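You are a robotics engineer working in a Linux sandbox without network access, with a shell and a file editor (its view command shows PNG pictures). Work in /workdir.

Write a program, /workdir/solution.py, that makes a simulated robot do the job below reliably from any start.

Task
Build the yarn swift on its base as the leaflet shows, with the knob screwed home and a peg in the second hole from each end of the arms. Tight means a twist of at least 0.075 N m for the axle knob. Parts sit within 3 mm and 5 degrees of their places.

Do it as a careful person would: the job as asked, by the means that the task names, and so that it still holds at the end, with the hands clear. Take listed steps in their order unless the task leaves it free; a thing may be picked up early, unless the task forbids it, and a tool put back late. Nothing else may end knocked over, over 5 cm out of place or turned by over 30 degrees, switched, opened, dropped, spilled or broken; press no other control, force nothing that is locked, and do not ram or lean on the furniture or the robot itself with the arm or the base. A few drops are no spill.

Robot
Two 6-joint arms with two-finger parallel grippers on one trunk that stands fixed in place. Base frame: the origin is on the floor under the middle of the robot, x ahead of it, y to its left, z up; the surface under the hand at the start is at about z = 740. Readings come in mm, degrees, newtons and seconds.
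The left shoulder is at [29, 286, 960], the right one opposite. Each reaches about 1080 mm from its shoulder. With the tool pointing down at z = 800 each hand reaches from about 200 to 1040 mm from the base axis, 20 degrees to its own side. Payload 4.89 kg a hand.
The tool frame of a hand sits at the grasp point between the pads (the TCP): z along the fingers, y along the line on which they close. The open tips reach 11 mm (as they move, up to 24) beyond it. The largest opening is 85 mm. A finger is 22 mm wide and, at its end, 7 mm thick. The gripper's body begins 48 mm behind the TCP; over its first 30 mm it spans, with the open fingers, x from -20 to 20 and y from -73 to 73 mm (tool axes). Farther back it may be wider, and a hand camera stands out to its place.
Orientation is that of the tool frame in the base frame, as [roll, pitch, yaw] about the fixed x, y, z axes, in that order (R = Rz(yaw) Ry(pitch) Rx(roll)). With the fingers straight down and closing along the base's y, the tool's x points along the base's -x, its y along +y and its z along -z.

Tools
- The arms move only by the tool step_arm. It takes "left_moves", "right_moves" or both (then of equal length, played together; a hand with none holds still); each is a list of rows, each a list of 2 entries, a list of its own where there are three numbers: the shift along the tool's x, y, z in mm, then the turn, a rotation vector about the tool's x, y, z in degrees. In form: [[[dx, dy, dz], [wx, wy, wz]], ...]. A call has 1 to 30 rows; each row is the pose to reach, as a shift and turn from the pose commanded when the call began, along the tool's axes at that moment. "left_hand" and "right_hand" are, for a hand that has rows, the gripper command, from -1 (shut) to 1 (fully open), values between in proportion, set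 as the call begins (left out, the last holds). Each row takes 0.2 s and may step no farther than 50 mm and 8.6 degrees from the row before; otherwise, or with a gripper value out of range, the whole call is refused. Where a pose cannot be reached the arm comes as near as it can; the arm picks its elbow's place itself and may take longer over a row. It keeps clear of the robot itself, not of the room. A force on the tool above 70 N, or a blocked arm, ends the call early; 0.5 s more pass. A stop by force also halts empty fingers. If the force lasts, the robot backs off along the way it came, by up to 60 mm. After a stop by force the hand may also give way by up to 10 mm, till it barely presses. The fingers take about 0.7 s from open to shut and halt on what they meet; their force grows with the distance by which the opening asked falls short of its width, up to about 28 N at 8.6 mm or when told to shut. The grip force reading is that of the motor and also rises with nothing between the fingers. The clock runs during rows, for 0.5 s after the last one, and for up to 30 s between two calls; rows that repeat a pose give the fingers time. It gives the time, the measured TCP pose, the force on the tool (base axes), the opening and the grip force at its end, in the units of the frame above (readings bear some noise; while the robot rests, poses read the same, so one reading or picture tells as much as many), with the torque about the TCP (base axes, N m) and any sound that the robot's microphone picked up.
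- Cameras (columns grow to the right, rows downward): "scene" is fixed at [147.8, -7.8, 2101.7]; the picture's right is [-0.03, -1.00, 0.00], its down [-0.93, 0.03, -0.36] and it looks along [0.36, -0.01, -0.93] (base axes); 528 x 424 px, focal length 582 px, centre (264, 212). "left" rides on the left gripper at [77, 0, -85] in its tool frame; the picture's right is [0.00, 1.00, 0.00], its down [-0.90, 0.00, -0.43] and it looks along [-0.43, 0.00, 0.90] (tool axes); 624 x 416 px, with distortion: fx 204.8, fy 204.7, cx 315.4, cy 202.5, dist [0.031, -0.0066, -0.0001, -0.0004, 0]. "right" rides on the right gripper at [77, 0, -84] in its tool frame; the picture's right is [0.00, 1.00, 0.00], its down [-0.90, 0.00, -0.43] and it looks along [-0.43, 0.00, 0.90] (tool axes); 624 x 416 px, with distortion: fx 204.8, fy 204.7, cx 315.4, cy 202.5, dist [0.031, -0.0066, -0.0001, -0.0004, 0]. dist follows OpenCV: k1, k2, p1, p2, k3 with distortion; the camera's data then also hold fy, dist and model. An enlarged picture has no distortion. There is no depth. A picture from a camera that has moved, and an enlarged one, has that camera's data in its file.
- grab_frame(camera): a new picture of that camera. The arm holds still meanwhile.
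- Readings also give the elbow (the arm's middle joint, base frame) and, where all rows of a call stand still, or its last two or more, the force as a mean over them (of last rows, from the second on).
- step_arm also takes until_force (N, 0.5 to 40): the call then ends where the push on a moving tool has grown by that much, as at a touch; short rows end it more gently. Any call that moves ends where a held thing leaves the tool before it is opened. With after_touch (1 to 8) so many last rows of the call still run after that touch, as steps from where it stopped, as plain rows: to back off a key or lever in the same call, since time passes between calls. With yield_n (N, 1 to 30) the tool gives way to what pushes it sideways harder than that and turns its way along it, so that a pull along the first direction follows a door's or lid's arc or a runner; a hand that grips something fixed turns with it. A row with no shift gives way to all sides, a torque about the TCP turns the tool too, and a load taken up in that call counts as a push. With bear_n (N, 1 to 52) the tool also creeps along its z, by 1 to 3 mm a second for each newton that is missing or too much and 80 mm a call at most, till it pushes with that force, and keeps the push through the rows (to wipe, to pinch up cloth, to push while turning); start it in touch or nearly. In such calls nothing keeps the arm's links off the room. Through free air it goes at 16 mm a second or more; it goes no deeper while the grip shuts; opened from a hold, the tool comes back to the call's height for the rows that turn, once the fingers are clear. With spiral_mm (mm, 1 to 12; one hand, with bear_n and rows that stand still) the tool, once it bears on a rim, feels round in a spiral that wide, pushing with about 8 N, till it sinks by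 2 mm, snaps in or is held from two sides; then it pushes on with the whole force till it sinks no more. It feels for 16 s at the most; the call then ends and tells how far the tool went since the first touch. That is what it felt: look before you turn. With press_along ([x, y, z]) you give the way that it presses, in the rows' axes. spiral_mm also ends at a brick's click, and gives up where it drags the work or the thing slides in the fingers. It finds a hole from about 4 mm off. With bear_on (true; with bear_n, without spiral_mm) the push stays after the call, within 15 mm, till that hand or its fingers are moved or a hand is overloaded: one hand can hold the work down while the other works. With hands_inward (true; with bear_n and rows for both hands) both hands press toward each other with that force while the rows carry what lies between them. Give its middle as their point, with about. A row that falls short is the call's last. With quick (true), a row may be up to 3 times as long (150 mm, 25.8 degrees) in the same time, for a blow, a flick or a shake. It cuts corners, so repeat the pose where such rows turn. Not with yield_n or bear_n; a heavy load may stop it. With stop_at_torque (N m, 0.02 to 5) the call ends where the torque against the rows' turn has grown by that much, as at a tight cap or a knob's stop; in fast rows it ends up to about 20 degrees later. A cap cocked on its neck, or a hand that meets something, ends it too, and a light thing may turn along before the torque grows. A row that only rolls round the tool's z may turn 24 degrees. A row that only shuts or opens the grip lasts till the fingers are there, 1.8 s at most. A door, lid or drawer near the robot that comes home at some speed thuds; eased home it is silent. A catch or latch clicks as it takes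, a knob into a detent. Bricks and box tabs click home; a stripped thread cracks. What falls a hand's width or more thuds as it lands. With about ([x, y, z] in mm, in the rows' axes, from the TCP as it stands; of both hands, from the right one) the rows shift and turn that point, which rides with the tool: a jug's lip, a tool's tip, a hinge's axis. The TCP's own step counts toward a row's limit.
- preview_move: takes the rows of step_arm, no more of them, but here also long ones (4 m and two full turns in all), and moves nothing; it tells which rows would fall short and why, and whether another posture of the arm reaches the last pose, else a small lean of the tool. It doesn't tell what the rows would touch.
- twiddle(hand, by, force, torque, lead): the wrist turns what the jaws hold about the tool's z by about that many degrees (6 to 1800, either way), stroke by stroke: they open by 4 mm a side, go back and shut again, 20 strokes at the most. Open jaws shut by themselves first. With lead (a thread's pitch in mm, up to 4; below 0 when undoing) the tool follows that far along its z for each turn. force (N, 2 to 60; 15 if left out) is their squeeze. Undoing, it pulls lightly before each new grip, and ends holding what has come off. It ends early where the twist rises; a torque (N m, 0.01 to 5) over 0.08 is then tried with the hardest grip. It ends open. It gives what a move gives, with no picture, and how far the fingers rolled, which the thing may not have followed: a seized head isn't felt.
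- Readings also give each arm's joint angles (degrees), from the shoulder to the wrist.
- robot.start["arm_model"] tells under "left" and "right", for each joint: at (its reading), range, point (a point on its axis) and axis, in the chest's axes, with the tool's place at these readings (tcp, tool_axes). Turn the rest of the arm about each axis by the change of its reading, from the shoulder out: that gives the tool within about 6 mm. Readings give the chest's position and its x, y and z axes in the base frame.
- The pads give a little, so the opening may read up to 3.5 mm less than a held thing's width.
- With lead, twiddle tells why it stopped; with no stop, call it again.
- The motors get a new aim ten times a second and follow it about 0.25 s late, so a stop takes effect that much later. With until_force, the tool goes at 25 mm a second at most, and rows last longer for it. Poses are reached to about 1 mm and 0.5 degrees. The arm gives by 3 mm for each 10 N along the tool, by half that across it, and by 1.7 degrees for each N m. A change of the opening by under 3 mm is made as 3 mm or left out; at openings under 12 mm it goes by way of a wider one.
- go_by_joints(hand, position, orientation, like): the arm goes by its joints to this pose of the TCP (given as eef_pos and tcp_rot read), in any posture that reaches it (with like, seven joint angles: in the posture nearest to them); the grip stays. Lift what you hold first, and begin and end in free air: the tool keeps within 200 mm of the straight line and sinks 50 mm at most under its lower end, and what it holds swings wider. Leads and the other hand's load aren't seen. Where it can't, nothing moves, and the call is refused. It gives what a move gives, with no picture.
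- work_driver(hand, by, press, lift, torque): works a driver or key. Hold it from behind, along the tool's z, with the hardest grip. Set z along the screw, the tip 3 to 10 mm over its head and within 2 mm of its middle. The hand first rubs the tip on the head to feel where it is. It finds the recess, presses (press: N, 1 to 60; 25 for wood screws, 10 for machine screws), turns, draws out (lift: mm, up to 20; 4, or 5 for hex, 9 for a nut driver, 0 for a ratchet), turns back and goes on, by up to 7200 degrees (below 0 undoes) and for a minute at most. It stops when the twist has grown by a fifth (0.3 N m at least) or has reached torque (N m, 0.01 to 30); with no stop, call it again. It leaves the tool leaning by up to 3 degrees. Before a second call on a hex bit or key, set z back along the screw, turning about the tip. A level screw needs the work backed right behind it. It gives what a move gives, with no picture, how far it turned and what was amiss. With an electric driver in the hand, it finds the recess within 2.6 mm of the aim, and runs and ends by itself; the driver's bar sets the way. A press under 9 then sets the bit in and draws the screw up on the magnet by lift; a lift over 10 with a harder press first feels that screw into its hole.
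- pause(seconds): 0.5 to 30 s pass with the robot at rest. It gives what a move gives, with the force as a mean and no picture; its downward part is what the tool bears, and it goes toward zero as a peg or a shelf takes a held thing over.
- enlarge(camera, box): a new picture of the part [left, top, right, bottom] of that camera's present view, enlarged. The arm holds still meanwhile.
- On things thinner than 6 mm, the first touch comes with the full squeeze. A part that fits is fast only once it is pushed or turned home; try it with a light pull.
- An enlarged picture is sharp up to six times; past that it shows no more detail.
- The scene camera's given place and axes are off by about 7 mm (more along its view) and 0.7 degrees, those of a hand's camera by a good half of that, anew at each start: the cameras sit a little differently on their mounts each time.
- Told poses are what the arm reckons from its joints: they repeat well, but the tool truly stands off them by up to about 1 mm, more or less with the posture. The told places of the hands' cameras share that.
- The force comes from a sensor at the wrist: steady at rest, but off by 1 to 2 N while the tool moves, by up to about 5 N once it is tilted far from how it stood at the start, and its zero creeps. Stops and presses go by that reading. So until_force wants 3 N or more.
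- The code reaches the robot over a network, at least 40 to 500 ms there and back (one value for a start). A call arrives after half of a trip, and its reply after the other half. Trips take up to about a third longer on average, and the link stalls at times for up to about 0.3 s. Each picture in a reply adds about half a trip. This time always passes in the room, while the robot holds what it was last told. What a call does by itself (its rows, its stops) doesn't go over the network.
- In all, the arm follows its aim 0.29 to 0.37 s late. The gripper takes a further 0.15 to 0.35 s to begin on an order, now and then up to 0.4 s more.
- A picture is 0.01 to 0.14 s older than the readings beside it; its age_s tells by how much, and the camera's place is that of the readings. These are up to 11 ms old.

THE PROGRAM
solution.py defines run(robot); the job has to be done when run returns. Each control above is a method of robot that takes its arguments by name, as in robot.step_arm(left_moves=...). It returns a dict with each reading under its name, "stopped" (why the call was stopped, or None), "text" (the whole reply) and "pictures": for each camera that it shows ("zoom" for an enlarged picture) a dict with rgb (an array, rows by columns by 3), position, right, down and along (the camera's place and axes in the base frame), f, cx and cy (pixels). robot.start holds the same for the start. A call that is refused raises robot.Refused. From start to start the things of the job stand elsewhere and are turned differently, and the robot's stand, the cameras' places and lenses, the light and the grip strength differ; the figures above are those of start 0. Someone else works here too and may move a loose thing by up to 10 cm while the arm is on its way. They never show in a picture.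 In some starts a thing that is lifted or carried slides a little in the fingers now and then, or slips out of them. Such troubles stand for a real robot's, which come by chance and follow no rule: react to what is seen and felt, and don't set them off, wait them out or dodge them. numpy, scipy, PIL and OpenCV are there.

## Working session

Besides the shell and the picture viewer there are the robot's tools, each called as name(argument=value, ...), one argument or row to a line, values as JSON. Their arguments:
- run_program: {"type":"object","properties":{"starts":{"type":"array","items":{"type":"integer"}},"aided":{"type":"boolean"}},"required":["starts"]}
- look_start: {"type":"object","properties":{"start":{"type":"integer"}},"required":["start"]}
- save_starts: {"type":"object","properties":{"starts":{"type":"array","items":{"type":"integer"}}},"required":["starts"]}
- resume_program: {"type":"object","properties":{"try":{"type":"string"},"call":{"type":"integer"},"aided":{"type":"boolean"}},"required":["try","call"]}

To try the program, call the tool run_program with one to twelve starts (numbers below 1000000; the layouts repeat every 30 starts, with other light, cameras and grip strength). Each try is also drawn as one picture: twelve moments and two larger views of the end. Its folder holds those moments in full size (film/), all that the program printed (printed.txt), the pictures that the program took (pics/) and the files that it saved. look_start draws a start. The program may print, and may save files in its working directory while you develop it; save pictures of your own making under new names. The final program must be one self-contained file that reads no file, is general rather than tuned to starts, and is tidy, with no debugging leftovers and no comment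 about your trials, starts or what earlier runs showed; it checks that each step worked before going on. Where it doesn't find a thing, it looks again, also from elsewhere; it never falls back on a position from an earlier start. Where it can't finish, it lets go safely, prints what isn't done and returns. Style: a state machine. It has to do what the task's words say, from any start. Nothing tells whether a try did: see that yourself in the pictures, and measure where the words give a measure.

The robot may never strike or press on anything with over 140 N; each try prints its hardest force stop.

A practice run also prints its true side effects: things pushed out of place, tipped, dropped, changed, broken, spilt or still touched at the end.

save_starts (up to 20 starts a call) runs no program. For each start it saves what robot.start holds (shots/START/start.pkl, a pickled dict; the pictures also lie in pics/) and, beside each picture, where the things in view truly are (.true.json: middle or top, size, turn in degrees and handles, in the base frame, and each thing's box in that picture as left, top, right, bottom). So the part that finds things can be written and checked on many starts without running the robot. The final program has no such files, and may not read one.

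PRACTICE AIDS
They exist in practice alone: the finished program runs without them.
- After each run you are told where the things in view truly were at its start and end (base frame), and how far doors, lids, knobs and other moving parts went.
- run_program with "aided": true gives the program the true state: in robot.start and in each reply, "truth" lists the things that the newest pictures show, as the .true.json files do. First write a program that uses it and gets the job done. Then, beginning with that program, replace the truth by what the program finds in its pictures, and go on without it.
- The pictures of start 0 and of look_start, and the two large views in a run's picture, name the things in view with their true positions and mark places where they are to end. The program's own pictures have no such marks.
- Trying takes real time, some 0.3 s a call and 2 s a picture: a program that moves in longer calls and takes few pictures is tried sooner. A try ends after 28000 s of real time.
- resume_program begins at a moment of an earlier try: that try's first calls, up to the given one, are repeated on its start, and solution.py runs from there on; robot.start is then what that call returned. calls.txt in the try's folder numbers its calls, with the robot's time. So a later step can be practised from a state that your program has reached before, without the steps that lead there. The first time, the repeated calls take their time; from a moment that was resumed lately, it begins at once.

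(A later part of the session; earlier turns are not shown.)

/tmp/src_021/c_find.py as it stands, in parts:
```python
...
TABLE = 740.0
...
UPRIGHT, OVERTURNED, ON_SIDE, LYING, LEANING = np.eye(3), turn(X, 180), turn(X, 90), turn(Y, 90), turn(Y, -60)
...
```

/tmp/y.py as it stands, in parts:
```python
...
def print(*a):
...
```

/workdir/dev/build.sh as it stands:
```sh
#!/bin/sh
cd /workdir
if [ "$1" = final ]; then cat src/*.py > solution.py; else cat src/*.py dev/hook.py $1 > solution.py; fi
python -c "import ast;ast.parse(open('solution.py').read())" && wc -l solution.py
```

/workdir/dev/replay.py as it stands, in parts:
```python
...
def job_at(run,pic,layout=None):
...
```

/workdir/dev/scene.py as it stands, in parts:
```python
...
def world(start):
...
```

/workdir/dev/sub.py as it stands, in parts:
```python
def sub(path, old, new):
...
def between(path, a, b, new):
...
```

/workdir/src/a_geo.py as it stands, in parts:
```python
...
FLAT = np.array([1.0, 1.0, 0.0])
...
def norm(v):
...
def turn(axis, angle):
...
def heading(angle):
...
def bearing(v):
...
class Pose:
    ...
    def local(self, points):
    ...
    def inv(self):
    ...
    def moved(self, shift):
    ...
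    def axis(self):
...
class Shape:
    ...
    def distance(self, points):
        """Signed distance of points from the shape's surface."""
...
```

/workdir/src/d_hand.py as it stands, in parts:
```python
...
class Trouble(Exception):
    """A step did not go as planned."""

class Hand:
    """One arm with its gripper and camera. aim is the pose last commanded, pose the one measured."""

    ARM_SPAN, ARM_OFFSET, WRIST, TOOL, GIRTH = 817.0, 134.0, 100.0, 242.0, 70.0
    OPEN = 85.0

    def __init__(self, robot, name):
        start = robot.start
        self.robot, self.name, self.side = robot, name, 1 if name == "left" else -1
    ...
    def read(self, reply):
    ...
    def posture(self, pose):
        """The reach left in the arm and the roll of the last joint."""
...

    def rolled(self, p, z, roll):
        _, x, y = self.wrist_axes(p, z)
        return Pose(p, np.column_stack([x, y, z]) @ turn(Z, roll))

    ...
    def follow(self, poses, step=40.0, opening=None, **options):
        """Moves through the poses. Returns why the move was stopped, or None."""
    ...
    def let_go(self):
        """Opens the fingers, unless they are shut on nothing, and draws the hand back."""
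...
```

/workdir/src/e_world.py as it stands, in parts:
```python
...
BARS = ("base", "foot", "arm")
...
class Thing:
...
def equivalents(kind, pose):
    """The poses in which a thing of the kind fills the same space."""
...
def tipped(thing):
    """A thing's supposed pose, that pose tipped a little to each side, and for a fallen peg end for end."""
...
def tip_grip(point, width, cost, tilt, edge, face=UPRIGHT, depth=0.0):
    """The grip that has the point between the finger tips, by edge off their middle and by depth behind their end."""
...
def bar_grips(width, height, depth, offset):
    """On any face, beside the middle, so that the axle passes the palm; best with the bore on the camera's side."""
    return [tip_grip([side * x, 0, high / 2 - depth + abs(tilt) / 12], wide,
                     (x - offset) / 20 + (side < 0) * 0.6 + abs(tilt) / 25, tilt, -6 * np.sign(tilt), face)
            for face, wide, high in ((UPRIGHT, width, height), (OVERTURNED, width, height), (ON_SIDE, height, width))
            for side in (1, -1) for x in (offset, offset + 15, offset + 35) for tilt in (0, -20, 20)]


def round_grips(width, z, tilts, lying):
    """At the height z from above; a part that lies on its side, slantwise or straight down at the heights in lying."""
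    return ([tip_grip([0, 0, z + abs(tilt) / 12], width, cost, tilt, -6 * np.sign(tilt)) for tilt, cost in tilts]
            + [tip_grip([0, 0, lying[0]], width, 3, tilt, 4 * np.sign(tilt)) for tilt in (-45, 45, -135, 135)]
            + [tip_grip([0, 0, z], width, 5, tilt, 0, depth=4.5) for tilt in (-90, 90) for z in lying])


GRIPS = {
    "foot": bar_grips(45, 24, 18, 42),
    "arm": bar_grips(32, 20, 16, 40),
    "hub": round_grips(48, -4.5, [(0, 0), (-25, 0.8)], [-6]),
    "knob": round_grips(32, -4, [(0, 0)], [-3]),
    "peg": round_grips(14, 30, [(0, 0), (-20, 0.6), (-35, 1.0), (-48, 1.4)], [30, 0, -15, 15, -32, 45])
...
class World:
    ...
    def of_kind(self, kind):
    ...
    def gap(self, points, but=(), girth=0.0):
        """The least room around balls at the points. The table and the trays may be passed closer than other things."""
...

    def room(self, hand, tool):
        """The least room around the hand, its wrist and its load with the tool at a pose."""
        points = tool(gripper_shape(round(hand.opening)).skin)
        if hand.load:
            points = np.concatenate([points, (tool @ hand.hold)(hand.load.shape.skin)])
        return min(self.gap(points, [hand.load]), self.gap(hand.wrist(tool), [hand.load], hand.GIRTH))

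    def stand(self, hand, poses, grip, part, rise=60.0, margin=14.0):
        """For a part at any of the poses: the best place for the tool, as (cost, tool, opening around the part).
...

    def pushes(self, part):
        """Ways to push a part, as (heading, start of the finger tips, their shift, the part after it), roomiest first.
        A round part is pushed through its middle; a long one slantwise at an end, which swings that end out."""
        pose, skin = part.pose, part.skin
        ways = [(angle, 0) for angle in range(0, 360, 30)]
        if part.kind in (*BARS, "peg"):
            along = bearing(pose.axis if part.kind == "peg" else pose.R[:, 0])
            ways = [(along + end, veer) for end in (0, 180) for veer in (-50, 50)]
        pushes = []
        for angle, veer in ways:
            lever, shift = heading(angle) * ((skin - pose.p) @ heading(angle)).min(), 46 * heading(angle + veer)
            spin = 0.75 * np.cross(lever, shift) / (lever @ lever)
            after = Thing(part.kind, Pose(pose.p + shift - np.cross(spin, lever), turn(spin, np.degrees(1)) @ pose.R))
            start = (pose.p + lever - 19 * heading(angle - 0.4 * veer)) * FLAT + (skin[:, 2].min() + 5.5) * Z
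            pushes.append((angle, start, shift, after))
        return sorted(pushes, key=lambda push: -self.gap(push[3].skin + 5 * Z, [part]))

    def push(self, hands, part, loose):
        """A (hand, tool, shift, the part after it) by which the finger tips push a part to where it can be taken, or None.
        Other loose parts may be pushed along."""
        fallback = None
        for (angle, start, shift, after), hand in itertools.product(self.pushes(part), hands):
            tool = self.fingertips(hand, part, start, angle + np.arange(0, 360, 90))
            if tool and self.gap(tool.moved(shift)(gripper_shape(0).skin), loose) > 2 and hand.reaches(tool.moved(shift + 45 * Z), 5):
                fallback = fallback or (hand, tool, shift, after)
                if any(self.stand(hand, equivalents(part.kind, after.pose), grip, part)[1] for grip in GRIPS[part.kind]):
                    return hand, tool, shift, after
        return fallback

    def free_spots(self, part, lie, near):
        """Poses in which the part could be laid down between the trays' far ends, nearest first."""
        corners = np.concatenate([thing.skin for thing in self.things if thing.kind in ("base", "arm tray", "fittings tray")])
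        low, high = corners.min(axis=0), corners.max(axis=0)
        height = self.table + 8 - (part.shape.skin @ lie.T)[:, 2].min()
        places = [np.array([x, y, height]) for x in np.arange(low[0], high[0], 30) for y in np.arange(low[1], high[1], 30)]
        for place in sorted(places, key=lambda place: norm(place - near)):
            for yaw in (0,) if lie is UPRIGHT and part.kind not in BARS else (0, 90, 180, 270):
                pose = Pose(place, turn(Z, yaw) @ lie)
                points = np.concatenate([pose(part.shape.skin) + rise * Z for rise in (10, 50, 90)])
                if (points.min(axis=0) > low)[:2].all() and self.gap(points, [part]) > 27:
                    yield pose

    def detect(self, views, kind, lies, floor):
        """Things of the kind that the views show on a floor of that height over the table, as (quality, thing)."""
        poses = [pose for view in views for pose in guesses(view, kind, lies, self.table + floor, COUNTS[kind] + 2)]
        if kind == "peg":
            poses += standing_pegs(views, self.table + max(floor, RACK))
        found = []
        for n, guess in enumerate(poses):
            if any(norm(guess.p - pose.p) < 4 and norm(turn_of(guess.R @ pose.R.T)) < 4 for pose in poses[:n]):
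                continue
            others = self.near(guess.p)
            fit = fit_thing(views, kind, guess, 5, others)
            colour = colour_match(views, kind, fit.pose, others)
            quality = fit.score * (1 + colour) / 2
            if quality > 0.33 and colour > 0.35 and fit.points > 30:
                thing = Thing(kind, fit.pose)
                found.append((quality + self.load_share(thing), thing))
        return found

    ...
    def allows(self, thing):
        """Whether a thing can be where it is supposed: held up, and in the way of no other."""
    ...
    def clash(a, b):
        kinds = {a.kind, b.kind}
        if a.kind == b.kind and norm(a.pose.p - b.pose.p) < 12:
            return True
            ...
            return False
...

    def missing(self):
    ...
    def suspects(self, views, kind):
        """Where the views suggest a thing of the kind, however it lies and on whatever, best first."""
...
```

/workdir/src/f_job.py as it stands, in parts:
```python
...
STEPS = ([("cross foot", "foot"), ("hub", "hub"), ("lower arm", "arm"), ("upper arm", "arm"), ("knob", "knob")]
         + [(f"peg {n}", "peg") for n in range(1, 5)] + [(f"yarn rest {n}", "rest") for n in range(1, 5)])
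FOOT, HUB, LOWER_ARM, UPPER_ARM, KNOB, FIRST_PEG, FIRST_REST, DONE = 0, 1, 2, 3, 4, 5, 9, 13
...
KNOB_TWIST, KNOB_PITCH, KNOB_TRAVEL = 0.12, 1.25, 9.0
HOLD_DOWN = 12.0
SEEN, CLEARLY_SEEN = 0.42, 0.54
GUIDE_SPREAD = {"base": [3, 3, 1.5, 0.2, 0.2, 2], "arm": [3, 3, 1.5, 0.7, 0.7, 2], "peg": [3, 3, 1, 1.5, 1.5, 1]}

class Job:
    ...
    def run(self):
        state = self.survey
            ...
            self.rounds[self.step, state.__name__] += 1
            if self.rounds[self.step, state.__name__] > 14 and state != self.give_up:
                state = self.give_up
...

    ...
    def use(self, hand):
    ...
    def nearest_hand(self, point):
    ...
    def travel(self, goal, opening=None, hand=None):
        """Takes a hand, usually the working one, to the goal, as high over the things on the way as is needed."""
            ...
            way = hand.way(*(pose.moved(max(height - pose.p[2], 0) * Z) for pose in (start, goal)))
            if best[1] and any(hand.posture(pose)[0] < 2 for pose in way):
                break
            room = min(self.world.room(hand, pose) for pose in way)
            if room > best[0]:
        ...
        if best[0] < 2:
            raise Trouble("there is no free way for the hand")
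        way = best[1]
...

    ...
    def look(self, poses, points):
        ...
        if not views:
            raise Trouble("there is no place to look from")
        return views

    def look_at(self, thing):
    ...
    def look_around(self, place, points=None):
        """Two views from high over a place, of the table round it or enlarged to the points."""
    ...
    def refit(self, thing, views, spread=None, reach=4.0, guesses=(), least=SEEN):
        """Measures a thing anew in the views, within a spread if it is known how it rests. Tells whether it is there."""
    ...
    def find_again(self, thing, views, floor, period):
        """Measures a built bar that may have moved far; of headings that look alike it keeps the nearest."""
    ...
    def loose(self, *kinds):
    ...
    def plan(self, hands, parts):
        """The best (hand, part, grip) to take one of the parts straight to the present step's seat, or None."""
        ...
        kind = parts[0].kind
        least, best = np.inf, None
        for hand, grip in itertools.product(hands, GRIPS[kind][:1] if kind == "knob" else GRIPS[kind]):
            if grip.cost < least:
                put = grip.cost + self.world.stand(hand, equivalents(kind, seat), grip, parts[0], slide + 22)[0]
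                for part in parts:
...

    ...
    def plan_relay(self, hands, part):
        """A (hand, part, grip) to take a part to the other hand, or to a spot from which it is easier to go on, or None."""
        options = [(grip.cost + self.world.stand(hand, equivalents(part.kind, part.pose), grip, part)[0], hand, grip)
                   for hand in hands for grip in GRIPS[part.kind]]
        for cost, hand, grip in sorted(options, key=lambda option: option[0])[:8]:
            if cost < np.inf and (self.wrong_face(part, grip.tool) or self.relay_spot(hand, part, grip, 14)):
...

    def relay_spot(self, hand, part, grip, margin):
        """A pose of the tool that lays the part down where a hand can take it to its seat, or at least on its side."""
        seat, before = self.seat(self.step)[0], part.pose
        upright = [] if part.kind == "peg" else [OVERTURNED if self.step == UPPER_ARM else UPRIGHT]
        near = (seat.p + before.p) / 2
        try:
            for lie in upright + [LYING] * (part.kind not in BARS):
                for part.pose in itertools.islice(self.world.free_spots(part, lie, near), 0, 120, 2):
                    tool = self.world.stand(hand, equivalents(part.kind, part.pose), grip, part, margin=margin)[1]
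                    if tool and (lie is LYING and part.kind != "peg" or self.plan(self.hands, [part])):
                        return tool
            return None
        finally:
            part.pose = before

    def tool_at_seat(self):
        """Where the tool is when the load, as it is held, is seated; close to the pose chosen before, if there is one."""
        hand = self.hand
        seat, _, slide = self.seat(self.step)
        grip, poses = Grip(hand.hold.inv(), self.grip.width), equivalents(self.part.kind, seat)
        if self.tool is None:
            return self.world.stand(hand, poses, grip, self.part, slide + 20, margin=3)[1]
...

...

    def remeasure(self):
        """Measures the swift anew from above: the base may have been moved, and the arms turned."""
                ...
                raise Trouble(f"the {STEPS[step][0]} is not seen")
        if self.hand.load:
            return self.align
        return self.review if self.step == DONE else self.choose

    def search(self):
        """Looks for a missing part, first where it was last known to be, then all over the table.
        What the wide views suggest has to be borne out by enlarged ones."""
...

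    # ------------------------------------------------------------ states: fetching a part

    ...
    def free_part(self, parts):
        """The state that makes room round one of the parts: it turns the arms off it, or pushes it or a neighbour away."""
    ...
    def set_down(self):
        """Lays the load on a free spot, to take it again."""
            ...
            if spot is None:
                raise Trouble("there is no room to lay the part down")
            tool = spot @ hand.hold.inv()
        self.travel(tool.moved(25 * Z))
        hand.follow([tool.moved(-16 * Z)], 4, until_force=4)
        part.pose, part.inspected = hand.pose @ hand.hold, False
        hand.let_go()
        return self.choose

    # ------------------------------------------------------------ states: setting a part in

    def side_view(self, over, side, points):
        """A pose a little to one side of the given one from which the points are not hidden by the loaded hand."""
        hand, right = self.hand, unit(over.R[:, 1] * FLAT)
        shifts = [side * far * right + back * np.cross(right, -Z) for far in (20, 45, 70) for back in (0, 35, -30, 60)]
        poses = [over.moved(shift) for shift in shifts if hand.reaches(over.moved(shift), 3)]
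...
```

View /tmp/a.png

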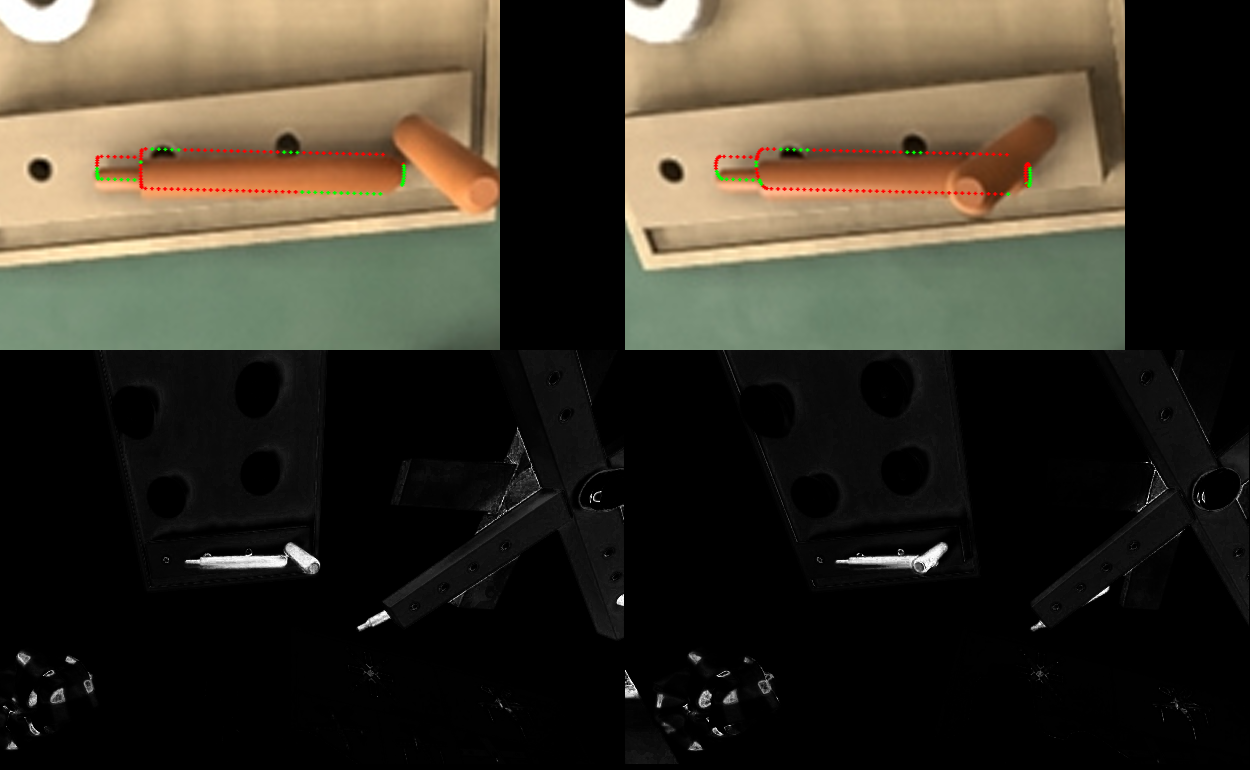

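```bash
cd /workdir && rm -rf /tmp/src_026 && cp -r src /tmp/src_026 && cat dev/sub.py && cat > /tmp/e.py <<'E'
exec(open('dev/sub.py').read())
# --- travel: lower the way where the arm would not reach
sub('d_hand','''    def rolled(self, p, z, roll):''','''    def within_reach(self, pose):
        """The pose, lowered as far as the arm needs to reach it."""
        while self.posture(pose)[0] < 2 and pose.p[2] > TABLE:
            pose = pose.moved(-4 * Z)
        return pose

    def rolled(self, p, z, roll):''')
sub('f_job','''            if best[1] and any(hand.posture(pose)[0] < 2 for pose in way):
                break
''','''            way = [hand.within_reach(pose) for pose in way] if best[1] else way
''')
# --- grips
sub('e_world','''    return [tip_grip([side * x, 0, high / 2 - depth + abs(tilt) / 12], wide,
                     (x - offset) / 20 + (side < 0) * 0.6 + abs(tilt) / 25, tilt, -6 * np.sign(tilt), face)
            for face, wide, high in ((UPRIGHT, width, height), (OVERTURNED, width, height), (ON_SIDE, height, width))
            for side in (1, -1) for x in (offset, offset + 15, offset + 35) for tilt in (0, -20, 20)]''',
'''    return [tip_grip([side * x, 0, high / 2 - depth + shallow + abs(tilt) / 12], wide,
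                     (x - offset) / 20 + (side < 0) * 0.6 + abs(tilt) / 25 + shallow / 2, tilt, -6 * np.sign(tilt), face)
            for face, wide, high in ((UPRIGHT, width, height), (OVERTURNED, width, height), (ON_SIDE, height, width))
            for side in (1, -1) for x in (offset, offset + 15, offset + 35) for tilt, shallow in ((0, 0), (-20, 0), (20, 0), (0, 7))]''')
sub('e_world','''[tip_grip([0, 0, lying[0]], width, 3, tilt, 4 * np.sign(tilt)) for tilt in (-45, 45, -135, 135)]''',
'''[tip_grip([0, 0, lying[0]], width, abs(tilt) / 15, tilt, 4 * np.sign(tilt)) for tilt in (-45, 45, -135, 135)]''')
# --- covered parts
sub('e_world','''    def room(self, hand, tool):''','''    def covered(self, part):
        """Whether a bar lies or hangs over the part."""
        points = np.concatenate([part.skin + rise * Z for rise in (35, 50, 65, 80)])
        bars = [thing for thing in self.things if thing.kind in ("foot", "arm") and thing is not part]
        return any(bar.shape.distance(bar.pose.local(points)).min() < 7 for bar in bars)

    def room(self, hand, tool):''')
sub('f_job','''        least, best = np.inf, None
        for hand, grip in itertools.product(hands, GRIPS[kind][:1] if kind == "knob" else GRIPS[kind]):
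            if grip.cost < least:
                put = grip.cost + self.world.stand(hand, equivalents(kind, seat), grip, parts[0], slide + 22)[0]''',
'''        parts = [part for part in parts if not self.world.covered(part)]
        least, best = np.inf, None
        for hand, grip in itertools.product(hands, GRIPS[kind][:1] if kind == "knob" else GRIPS[kind]):
            if parts and grip.cost < least:
                put = grip.cost + self.world.stand(hand, equivalents(kind, seat), grip, parts[0], slide + 22)[0]''')
sub('f_job','''        options = [(grip.cost + self.world.stand(hand, equivalents(part.kind, part.pose), grip, part)[0], hand, grip)
                   for hand in hands for grip in GRIPS[part.kind]]
''','''        if self.world.covered(part):
            return None
        options = [(grip.cost + self.world.stand(hand, equivalents(part.kind, part.pose), grip, part)[0], hand, grip)
                   for hand in hands for grip in GRIPS[part.kind]]
''')
# --- relay spots
between('f_job','    def relay_spot(','    def tool_at_seat(','''    def relay_spot(self, hand, part, grip, margin):
        """A pose of the tool that lays the part down where a hand can take it to its seat, or at least set it upright."""
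        seat, before = self.seat(self.step)[0], part.pose
        upright = [] if part.kind == "peg" else [OVERTURNED if self.step == UPPER_ARM else UPRIGHT]
        near = (seat.p + before.p) / 2
        try:
            for lie in upright + [LYING] * (part.kind not in BARS):
                for part.pose in itertools.islice(self.world.free_spots(part, lie, near), 80):
                    tool = self.world.stand(hand, equivalents(part.kind, part.pose), grip, part, 120, margin)[1]
                    if tool and (self.can_right(part) if upright and lie is LYING else self.plan(self.hands, [part])):
                        return tool
            return None
        finally:
            part.pose = before

    def can_right(self, part):
        """Whether a hand can take a part that lies on its side slantwise from its top."""
        return any(self.world.stand(hand, equivalents(part.kind, part.pose), grip, part, margin=20)[1]
                   for hand in self.hands for grip in GRIPS[part.kind] if grip.tool.axis[2] < -0.5)

''')
between('e_world','    def free_spots(','    def detect(','''    def free_spots(self, part, lie, near):
        """Poses in which the part could be laid down between the trays' far ends and off their rims, nearest first."""
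        trays = [thing for thing in self.things if "tray" in thing.kind]
        corners = np.concatenate([thing.skin for thing in trays + self.of_kind("base")])
        low, high = corners.min(axis=0), corners.max(axis=0)
        height = self.table + 8 - (part.shape.skin @ lie.T)[:, 2].min()
        places = [np.array([x, y, height]) for x in np.arange(low[0], high[0], 35) for y in np.arange(low[1], high[1], 35)]
        for place in sorted(places, key=lambda place: norm(place - near)):
            for yaw in (0,) if lie is UPRIGHT and part.kind not in BARS else (0, 90, 180, 270):
                pose = Pose(place, turn(Z, yaw) @ lie)
                skin = pose(part.shape.skin)
                rims = [(np.abs(tray.pose.local(skin)) - tray.shape.boxes[0][1])[:, :2].max(axis=1) for tray in trays]
                if (skin.min(axis=0) > low)[:2].all() and all(np.abs(rim).min() > 24 for rim in rims):
                    if self.gap(np.concatenate([skin + rise * Z for rise in (10, 50, 90)]), [part]) > 27:
                        yield pose

''')
# --- pushes
between('e_world','    def pushes(','    def push(','''    def pushes(self, part):
        """Ways to push a part, as (heading, start of the finger tips, their shift, the part after it), roomiest first.
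        A round part is pushed through its middle; a long one slantwise at an end, which swings that end out."""
        pose, skin = part.pose, part.skin
        ways = [(angle, 0, 0) for angle in range(0, 360, 30)]
        if part.kind in (*BARS, "peg"):
            along = bearing(pose.axis if part.kind == "peg" else pose.R[:, 0])
            ways = [(along + end, side * veer, side * aside) for end in (0, 180) for side in (-1, 1) for veer, aside in ((50, 20), (28, -9))]
        pushes = []
        for (angle, veer, aside), height in itertools.product(ways, (5.5, 13.5)):
            lever, shift = heading(angle) * ((skin - pose.p) @ heading(angle)).min(), 46 * heading(angle + veer)
            spin = 0.75 * np.cross(lever, shift) / (lever @ lever)
            after = Thing(part.kind, Pose(pose.p + shift - np.cross(spin, lever), turn(spin, np.degrees(1)) @ pose.R))
            start = (pose.p + lever - 19 * heading(angle + aside)) * FLAT + (skin[:, 2].min() + height) * Z
            if start[2] < skin[:, 2].max() - 5:
                pushes.append((angle, start, shift, after))
        return sorted(pushes, key=lambda push: -self.gap(push[3].skin + 5 * Z, [part]))

''')
# --- ghosts
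sub('e_world','''        if a.kind == b.kind and norm(a.pose.p - b.pose.p) < 12:''','''        if a.kind == b.kind and norm((a.pose.p - b.pose.p) * (FLAT if a.kind == "peg" else 1)) < 12:''')
between('f_job','    def remeasure(','    # ------------------------------------------------------------ states: fetching','''    def measure_swift(self):
        """Measures the swift anew from above: the base may have been moved, and the arms turned. Tells whether it is seen."""
        views = self.look_around(self.base.pose.p)
        return self.find_again(self.base, views, 0, 90 if self.built else 180) and all(
            self.find_again(self.built[step], views, 59, 90 if UPPER_ARM in self.built else 180)
            for step in (UPPER_ARM, LOWER_ARM) if step in self.built)

    def remeasure(self):
        if not self.measure_swift():
            raise Trouble("the swift is not seen as it was built")
        if self.hand.load:
            return self.align
        return self.review if self.step == DONE else self.choose

    def search(self):
        """Looks for a missing part, first where it was last known to be, then all over the table."""
        kind = self.world.missing()[0]
        last = (self.part or self.base).pose.p
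        if self.rotor:
            self.measure_swift()
        places = [self.base.pose.p + [x, y, 0] for x in (30, -150) for y in (0, -280, 280, -540, 540)]
        for place in [last, *sorted(places, key=lambda place: norm(place - last))]:
            self.use(self.nearest_hand(place))
            for thing in self.world.suspects(self.look_around(place), kind)[:4]:
                if self.borne_out(thing, place):
                    self.world.things.append(thing)
                    return self.choose
        return self.take_stock if self.rounds[self.step, "take_stock"] < 2 else self.give_up

    def borne_out(self, thing, place):
        """Whether what the wide views from over a place suggest also shows in enlarged views, and then from close by."""
        def shows_in(views):
            return self.refit(thing, views, guesses=tipped(thing), least=CLEARLY_SEEN) and self.world.allows(thing)

        try:
            return shows_in(self.look_around(place, thing.pose(1.3 * thing.shape.skin))) and shows_in(self.look_at(thing))
        except NoWay:
            return False

''')
sub('d_hand','''class Hand:''','''class NoWay(Trouble):
    """The hand cannot get where it is wanted, and has not set out."""


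class Hand:''')
sub('f_job','raise Trouble("there is no free way for the hand")','raise NoWay("there is no free way for the hand")')
sub('f_job','raise Trouble("there is no place to look from")','raise NoWay("there is no place to look from")')
# --- giving up
sub('f_job','''        self.travel(tool.moved(25 * Z))
        hand.follow([tool.moved(-16 * Z)], 4, until_force=4)
        part.pose, part.inspected = hand.pose @ hand.hold, False
        hand.let_go()
        return self.choose
''','''        self.travel(tool.moved(25 * Z))
        self.lower_load()
        return self.choose

    def lower_load(self):
        """Lowers the load until it touches something, and lets go of it."""
        hand, part = self.hand, self.part
        drop = (hand.pose @ hand.hold)(part.shape.skin)[:, 2].min() - self.world.table
        hand.follow([hand.aim.moved(-(drop + 8) * Z)], 4, until_force=4)
        part.pose, part.inspected = hand.pose @ hand.hold, False
        hand.let_go()
''')
sub('f_job','''        if self.hand.load:
            self.set_down()
        self.travel''','''        if self.hand.load:
            try:
                self.set_down()
            except NoWay:
                self.lower_load()
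        self.travel''')
sub('f_job','raise Trouble("there is no room to lay the part down")','raise NoWay("there is no room to lay the part down")')
sub('f_job','''> 14 and state''','''> MOST_ROUNDS and state''')
sub('f_job','''HOLD_DOWN = 12.0
''','''HOLD_DOWN = 12.0
MOST_ROUNDS = 24
''')
E
python /tmp/e.py && cat > /tmp/t.py <<'E'
for f in ('vis','scene','replay'): exec(open('dev/%s.py'%f).read())
for run,pic in (('026_start93',74),('026_start102',161),('026_start90',133),('026_start90',116),('026_start91',174),('026_start99',203)):
    J=job_at(run,pic); parts=J.loose(STEPS[J.step][1]); t=time.time(); p=parts[0]
    pl=J.plan(J.hands,parts); rl=None if pl else J.plan_relay(J.hands,p)
    print(run,J.step,ps(p.pose),'covered',J.world.covered(p),'plan',pl and (pl[0].name,GRIPS[p.kind].index(pl[2])),'relay',rl and (rl[0].name,GRIPS[p.kind].index(rl[2])))
    if rl:
        s=J.relay_spot(rl[0],p,rl[2],14); print('   spot',s and ps(s@rl[2].tool.inv()))
    if not pl and not rl:
        try: print('   ',J.free_part(parts).__name__,J.swivel,J.shove and (J.shove[0].name,J.shove[1].p,J.shove[2]))
        except Trouble as e: print('   ',e)
    print('   %.1fs'%(time.time()-t))
E
python /tmp/t.py
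```

```text
def sub(path, old, new):
    path='/workdir/src/'+path+'.py' if '/' not in path else path
    s=open(path).read(); assert s.count(old)==1,(path,old,s.count(old)); open(path,'w').write(s.replace(old,new))
def between(path, a, b, new):
    path='/workdir/src/'+path+'.py' if '/' not in path else path
    s=open(path).read(); assert s.count(a)==1,(a,s.count(a)); i=s.index(a); j=s.index(b,i+1) if b else len(s); open(path,'w').write(s[:i]+new+s[j:])
026_start93 3 [680.2   99.93 757.46] yaw -32.87 ax [13.86 21.81] covered False plan ('left', 27) relay None
   2.2s
026_start102 8 [ 648.05 -281.47  746.46] yaw -88.14 ax [57.26  2.03] covered False plan None relay None
    push 0 ('right', array([ 718.71, -275.99,  768.48]), array([-41.36,  20.14,   0.  ]))
   11.1s
026_start90 4 [ 629.69 -215.82  755.58] yaw 29.61 ax [-0.06 57.3 ] covered False plan None relay ('left', 6)
   spot [ 589.88 -205.36  764.17] yaw -90.00 ax [57.3  0. ]
   1.8s
026_start90 4 [ 563.47 -350.89  757.83] yaw -2.56 ax [ 1.45 -2.3 ] covered False plan None relay ('right', 3)
   spot [ 484.88 -240.36  764.17] yaw -0.00 ax [ -0.  -57.3]
   4.7s
026_start91 8 [746.59 -61.66 770.8 ] yaw -71.43 ax [ 18.23 -54.32] covered True plan None relay None
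    turn_arms 25 ('right', array([ 766.29, -129.7 ,  793.16]), array([-33.39,  31.64,   0.  ]))
   3.0s
026_start99 8 [543.76 111.8  757.43] yaw -102.10 ax [-3.6  55.62] covered True plan None relay None
    turn_arms -25 None
   4.7s
```

```bash
cd /workdir && nproc && dev/build.sh && (python dev/mock.py 0 1 | tail -3 & python dev/mock.py 7 2 | tail -3 & wait) && dev/build.sh dev/x_drop.py && for a in "3 1" "5 2" "9 3" "11 4"; do (STEPS='{k:1 for k in range(13)}' FLIP=3 timeout 500 python dev/mock.py $a | tail -4 | cut -c1-200 | sed "s/^/[$a] /") & done; wait
```

```text
2
1913 solution.py
The yarn swift is built.
0 1 cpu 83 collisions 0 unreachable 0 set_down 0 turn 1 hand_over 0 push 0
The yarn swift is built.
7 2 cpu 84 collisions 0 unreachable 0 set_down 0 turn 1 hand_over 0 push 0
1940 solution.py
[5 2] Not done: peg 4, yarn rest 1, yarn rest 2, yarn rest 3, yarn rest 4
[5 2] 5 2 cpu 383 collisions 12 unreachable 0 set_down 1 turn 2 hand_over 1 push 13
Still running in the background as job /tmp/bash_jobs.1000/d514095a2740 (pid 7024).
```

```bash
cd /workdir && cat /tmp/bash_jobs.1000/d514095a2740/stdout; grep -n "" /tmp/mock/log_5_2.txt | grep -A70 "peg 4 choose" | head -90 | sed 's/\[0\.[0-9]*, [0-9., ]*\] //' | cut -c1-200; sed -n 1,200p dev/mock.py | wc
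```

```text
2
1913 solution.py
The yarn swift is built.
0 1 cpu 83 collisions 0 unreachable 0 set_down 0 turn 1 hand_over 0 push 0
The yarn swift is built.
7 2 cpu 84 collisions 0 unreachable 0 set_down 0 turn 1 hand_over 0 push 0
1940 solution.py
[5 2] Not done: peg 4, yarn rest 1, yarn rest 2, yarn rest 3, yarn rest 4
[5 2] 5 2 cpu 383 collisions 12 unreachable 0 set_down 1 turn 2 hand_over 1 push 13
369:[583 679s] == peg 4 choose left pic 201
370:[583 679s] == peg 4 push left pic 201
371:[588 690s]   . step_arm {'until_force': 5} [724.64, -236.42, 777.68] F [0, 0, 0] T [0, 0, 0] op 0.0  
372:[589 690s]   COLLISION push rest -2
373:[589 690s]   COLLISION push rest -3
374:[589 690s]   COLLISION push rest -5
375:[589 690s]   COLLISION push rest -6
376:[589 690s]   COLLISION push rest -6
377:[589 690s]   COLLISION push rest -6
378:[589 690s]   COLLISION push rest -6
379:[589 690s]   COLLISION push rest -6
380:[589 690s]   COLLISION push rest -6
381:[589 690s]   COLLISION push rest -6
382:[589 690s]   COLLISION push rest -6
383:[589 690s]   COLLISION push rest -6
384:[589 694s]   . step_arm {'until_force': 12} [703.71, -277.39, 777.68] F [0, 0, 0] T [0, 0, 0] op 0.0  
385:[590 696s] == peg 4 search right pic 201
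386:[594 700s]   refit base True s0.75 n200 [702.   0. 752.] y-90.0 ax[0. 0.] d [0. 0. 0.] 
387:[594 700s]   refit base True s0.75 n200  [702.   0. 752.] y-90.0 ax[0. 0.] d [0. 0. 0.] 
388:[594 700s]   refit arm True s0.75 n200 [702.  -0. 809.] y49.0 ax[0. 0.]v d [-0. -0.  0.] 
389:[594 700s]   refit arm True s0.75 n200  [702.  -0. 809.] y49.0 ax[0. 0.]v d [0. 0. 0.] 
390:[594 700s]   refit arm True s0.75 n200 [702.  -0. 809.] y-41.0 ax[-0. -0.] d [ 0. -0.  0.] 
391:[594 700s]   refit arm True s0.75 n200  [702.  -0. 809.] y-41.0 ax[-0. -0.] d [0. 0. 0.] 
392:[598 705s]   suspects peg  TRUTH []
393:[602 707s]   suspects peg  TRUTH []
394:[606 711s]   suspects peg  TRUTH []
395:[610 715s]   suspects peg  TRUTH []
396:[614 721s]   suspects peg  TRUTH []
397:[618 726s]   suspects peg  TRUTH []
398:[622 732s]   suspects peg  TRUTH []
399:[627 741s]   suspects peg  TRUTH []
400:[631 744s]   suspects peg  TRUTH []
401:[635 748s]   suspects peg  TRUTH []
402:[639 752s]   suspects peg  TRUTH []
403:[639 752s] == peg 4 take_stock left pic 225
404:[649 765s]   stock rest [ 637. -289.  755.] y-81.0 ax[0. 0.]; rest [ 661. -403.  755.] y160.0 ax[0. 0.]; rest [ 704. -278.  755.] y-81.0 ax[0. 0.]; rest [ 733. -373.  755.] y-131.0 ax[0. 0.]
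405:[649 765s] == peg 4 choose left pic 229
406:[649 765s] == peg 4 search left pic 229
407:[653 769s]   refit base True s0.75 n200 [702.   0. 752.] y-90.0 ax[0. 0.] d [0. 0. 0.] 
408:[653 769s]   refit base True s0.75 n200  [702.   0. 752.] y-90.0 ax[0. 0.] d [0. 0. 0.] 
409:[653 769s]   refit arm True s0.75 n200 [702.  -0. 809.] y49.0 ax[0. 0.]v d [0. 0. 0.] 
410:[653 769s]   refit arm True s0.75 n200  [702.  -0. 809.] y49.0 ax[0. 0.]v d [0. 0. 0.] 
411:[653 769s]   refit arm True s0.75 n200 [702.  -0. 809.] y-41.0 ax[-0. -0.] d [ 0. -0.  0.] 
412:[653 769s]   refit arm True s0.75 n200  [702.  -0. 809.] y-41.0 ax[-0. -0.] d [0. 0. 0.] 
413:[658 777s]   suspects peg  TRUTH []
414:[662 780s]   suspects peg  TRUTH []
415:[666 784s]   suspects peg  TRUTH []
416:[670 788s]   suspects peg  TRUTH []
417:[674 794s]   suspects peg  TRUTH []
418:[678 799s]   suspects peg  TRUTH []
419:[682 805s]   suspects peg  TRUTH []
420:[687 814s]   suspects peg  TRUTH []
421:[691 817s]   suspects peg  TRUTH []
422:[695 821s]   suspects peg  TRUTH []
423:[699 825s]   suspects peg  TRUTH []
424:[699 825s] == peg 4 take_stock left pic 253
425:[709 838s]   stock rest [ 637. -289.  755.] y-81.0 ax[0. 0.]; rest [ 661. -403.  755.] y160.0 ax[0. 0.]; rest [ 704. -278.  755.] y-81.0 ax[0. 0.]; rest [ 733. -373.  755.] y-131.0 ax[0. 0.]
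426:[709 838s] == peg 4 choose left pic 257
427:[709 838s] == peg 4 search left pic 257
428:[713 842s]   refit base True s0.75 n200 [702.   0. 752.] y-90.0 ax[0. 0.] d [0. 0. 0.] 
429:[713 842s]   refit base True s0.75 n200  [702.   0. 752.] y-90.0 ax[0. 0.] d [0. 0. 0.] 
430:[713 842s]   refit arm True s0.75 n200 [702.  -0. 809.] y49.0 ax[0. 0.]v d [0. 0. 0.] 
431:[713 842s]   refit arm True s0.75 n200  [702.  -0. 809.] y49.0 ax[0. 0.]v d [0. 0. 0.] 
432:[713 842s]   refit arm True s0.75 n200 [702.  -0. 809.] y-41.0 ax[-0. -0.] d [ 0. -0.  0.] 
433:[713 842s]   refit arm True s0.75 n200  [702.  -0. 809.] y-41.0 ax[-0. -0.] d [0. 0. 0.] 
434:[718 851s]   suspects peg  TRUTH []
435:[722 853s]   suspects peg  TRUTH []
436:[726 857s]   suspects peg  TRUTH []
437:[730 861s]   suspects peg  TRUTH []
438:[734 867s]   suspects peg  TRUTH []
439:[738 873s]   suspects peg  TRUTH []
440:[742 878s]   suspects peg  TRUTH []
441:[747 887s]   suspects peg  TRUTH []
442:[751 891s]   suspects peg  TRUTH []
443:[755 895s]   suspects peg  TRUTH []
444:[759 898s]   suspects peg  TRUTH []
445:[759 898s] == peg 4 give_up left pic 281
446:[759 898s] PRINT Not done: peg 4, yarn rest 1, yarn rest 2, yarn rest 3, yarn rest 4
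447:[760 900s] real 383 s cpu 189 s pics 281
    117     571    8557
```

```bash
cd /workdir && dev/build.sh
```

```text
1913 solution.py
```

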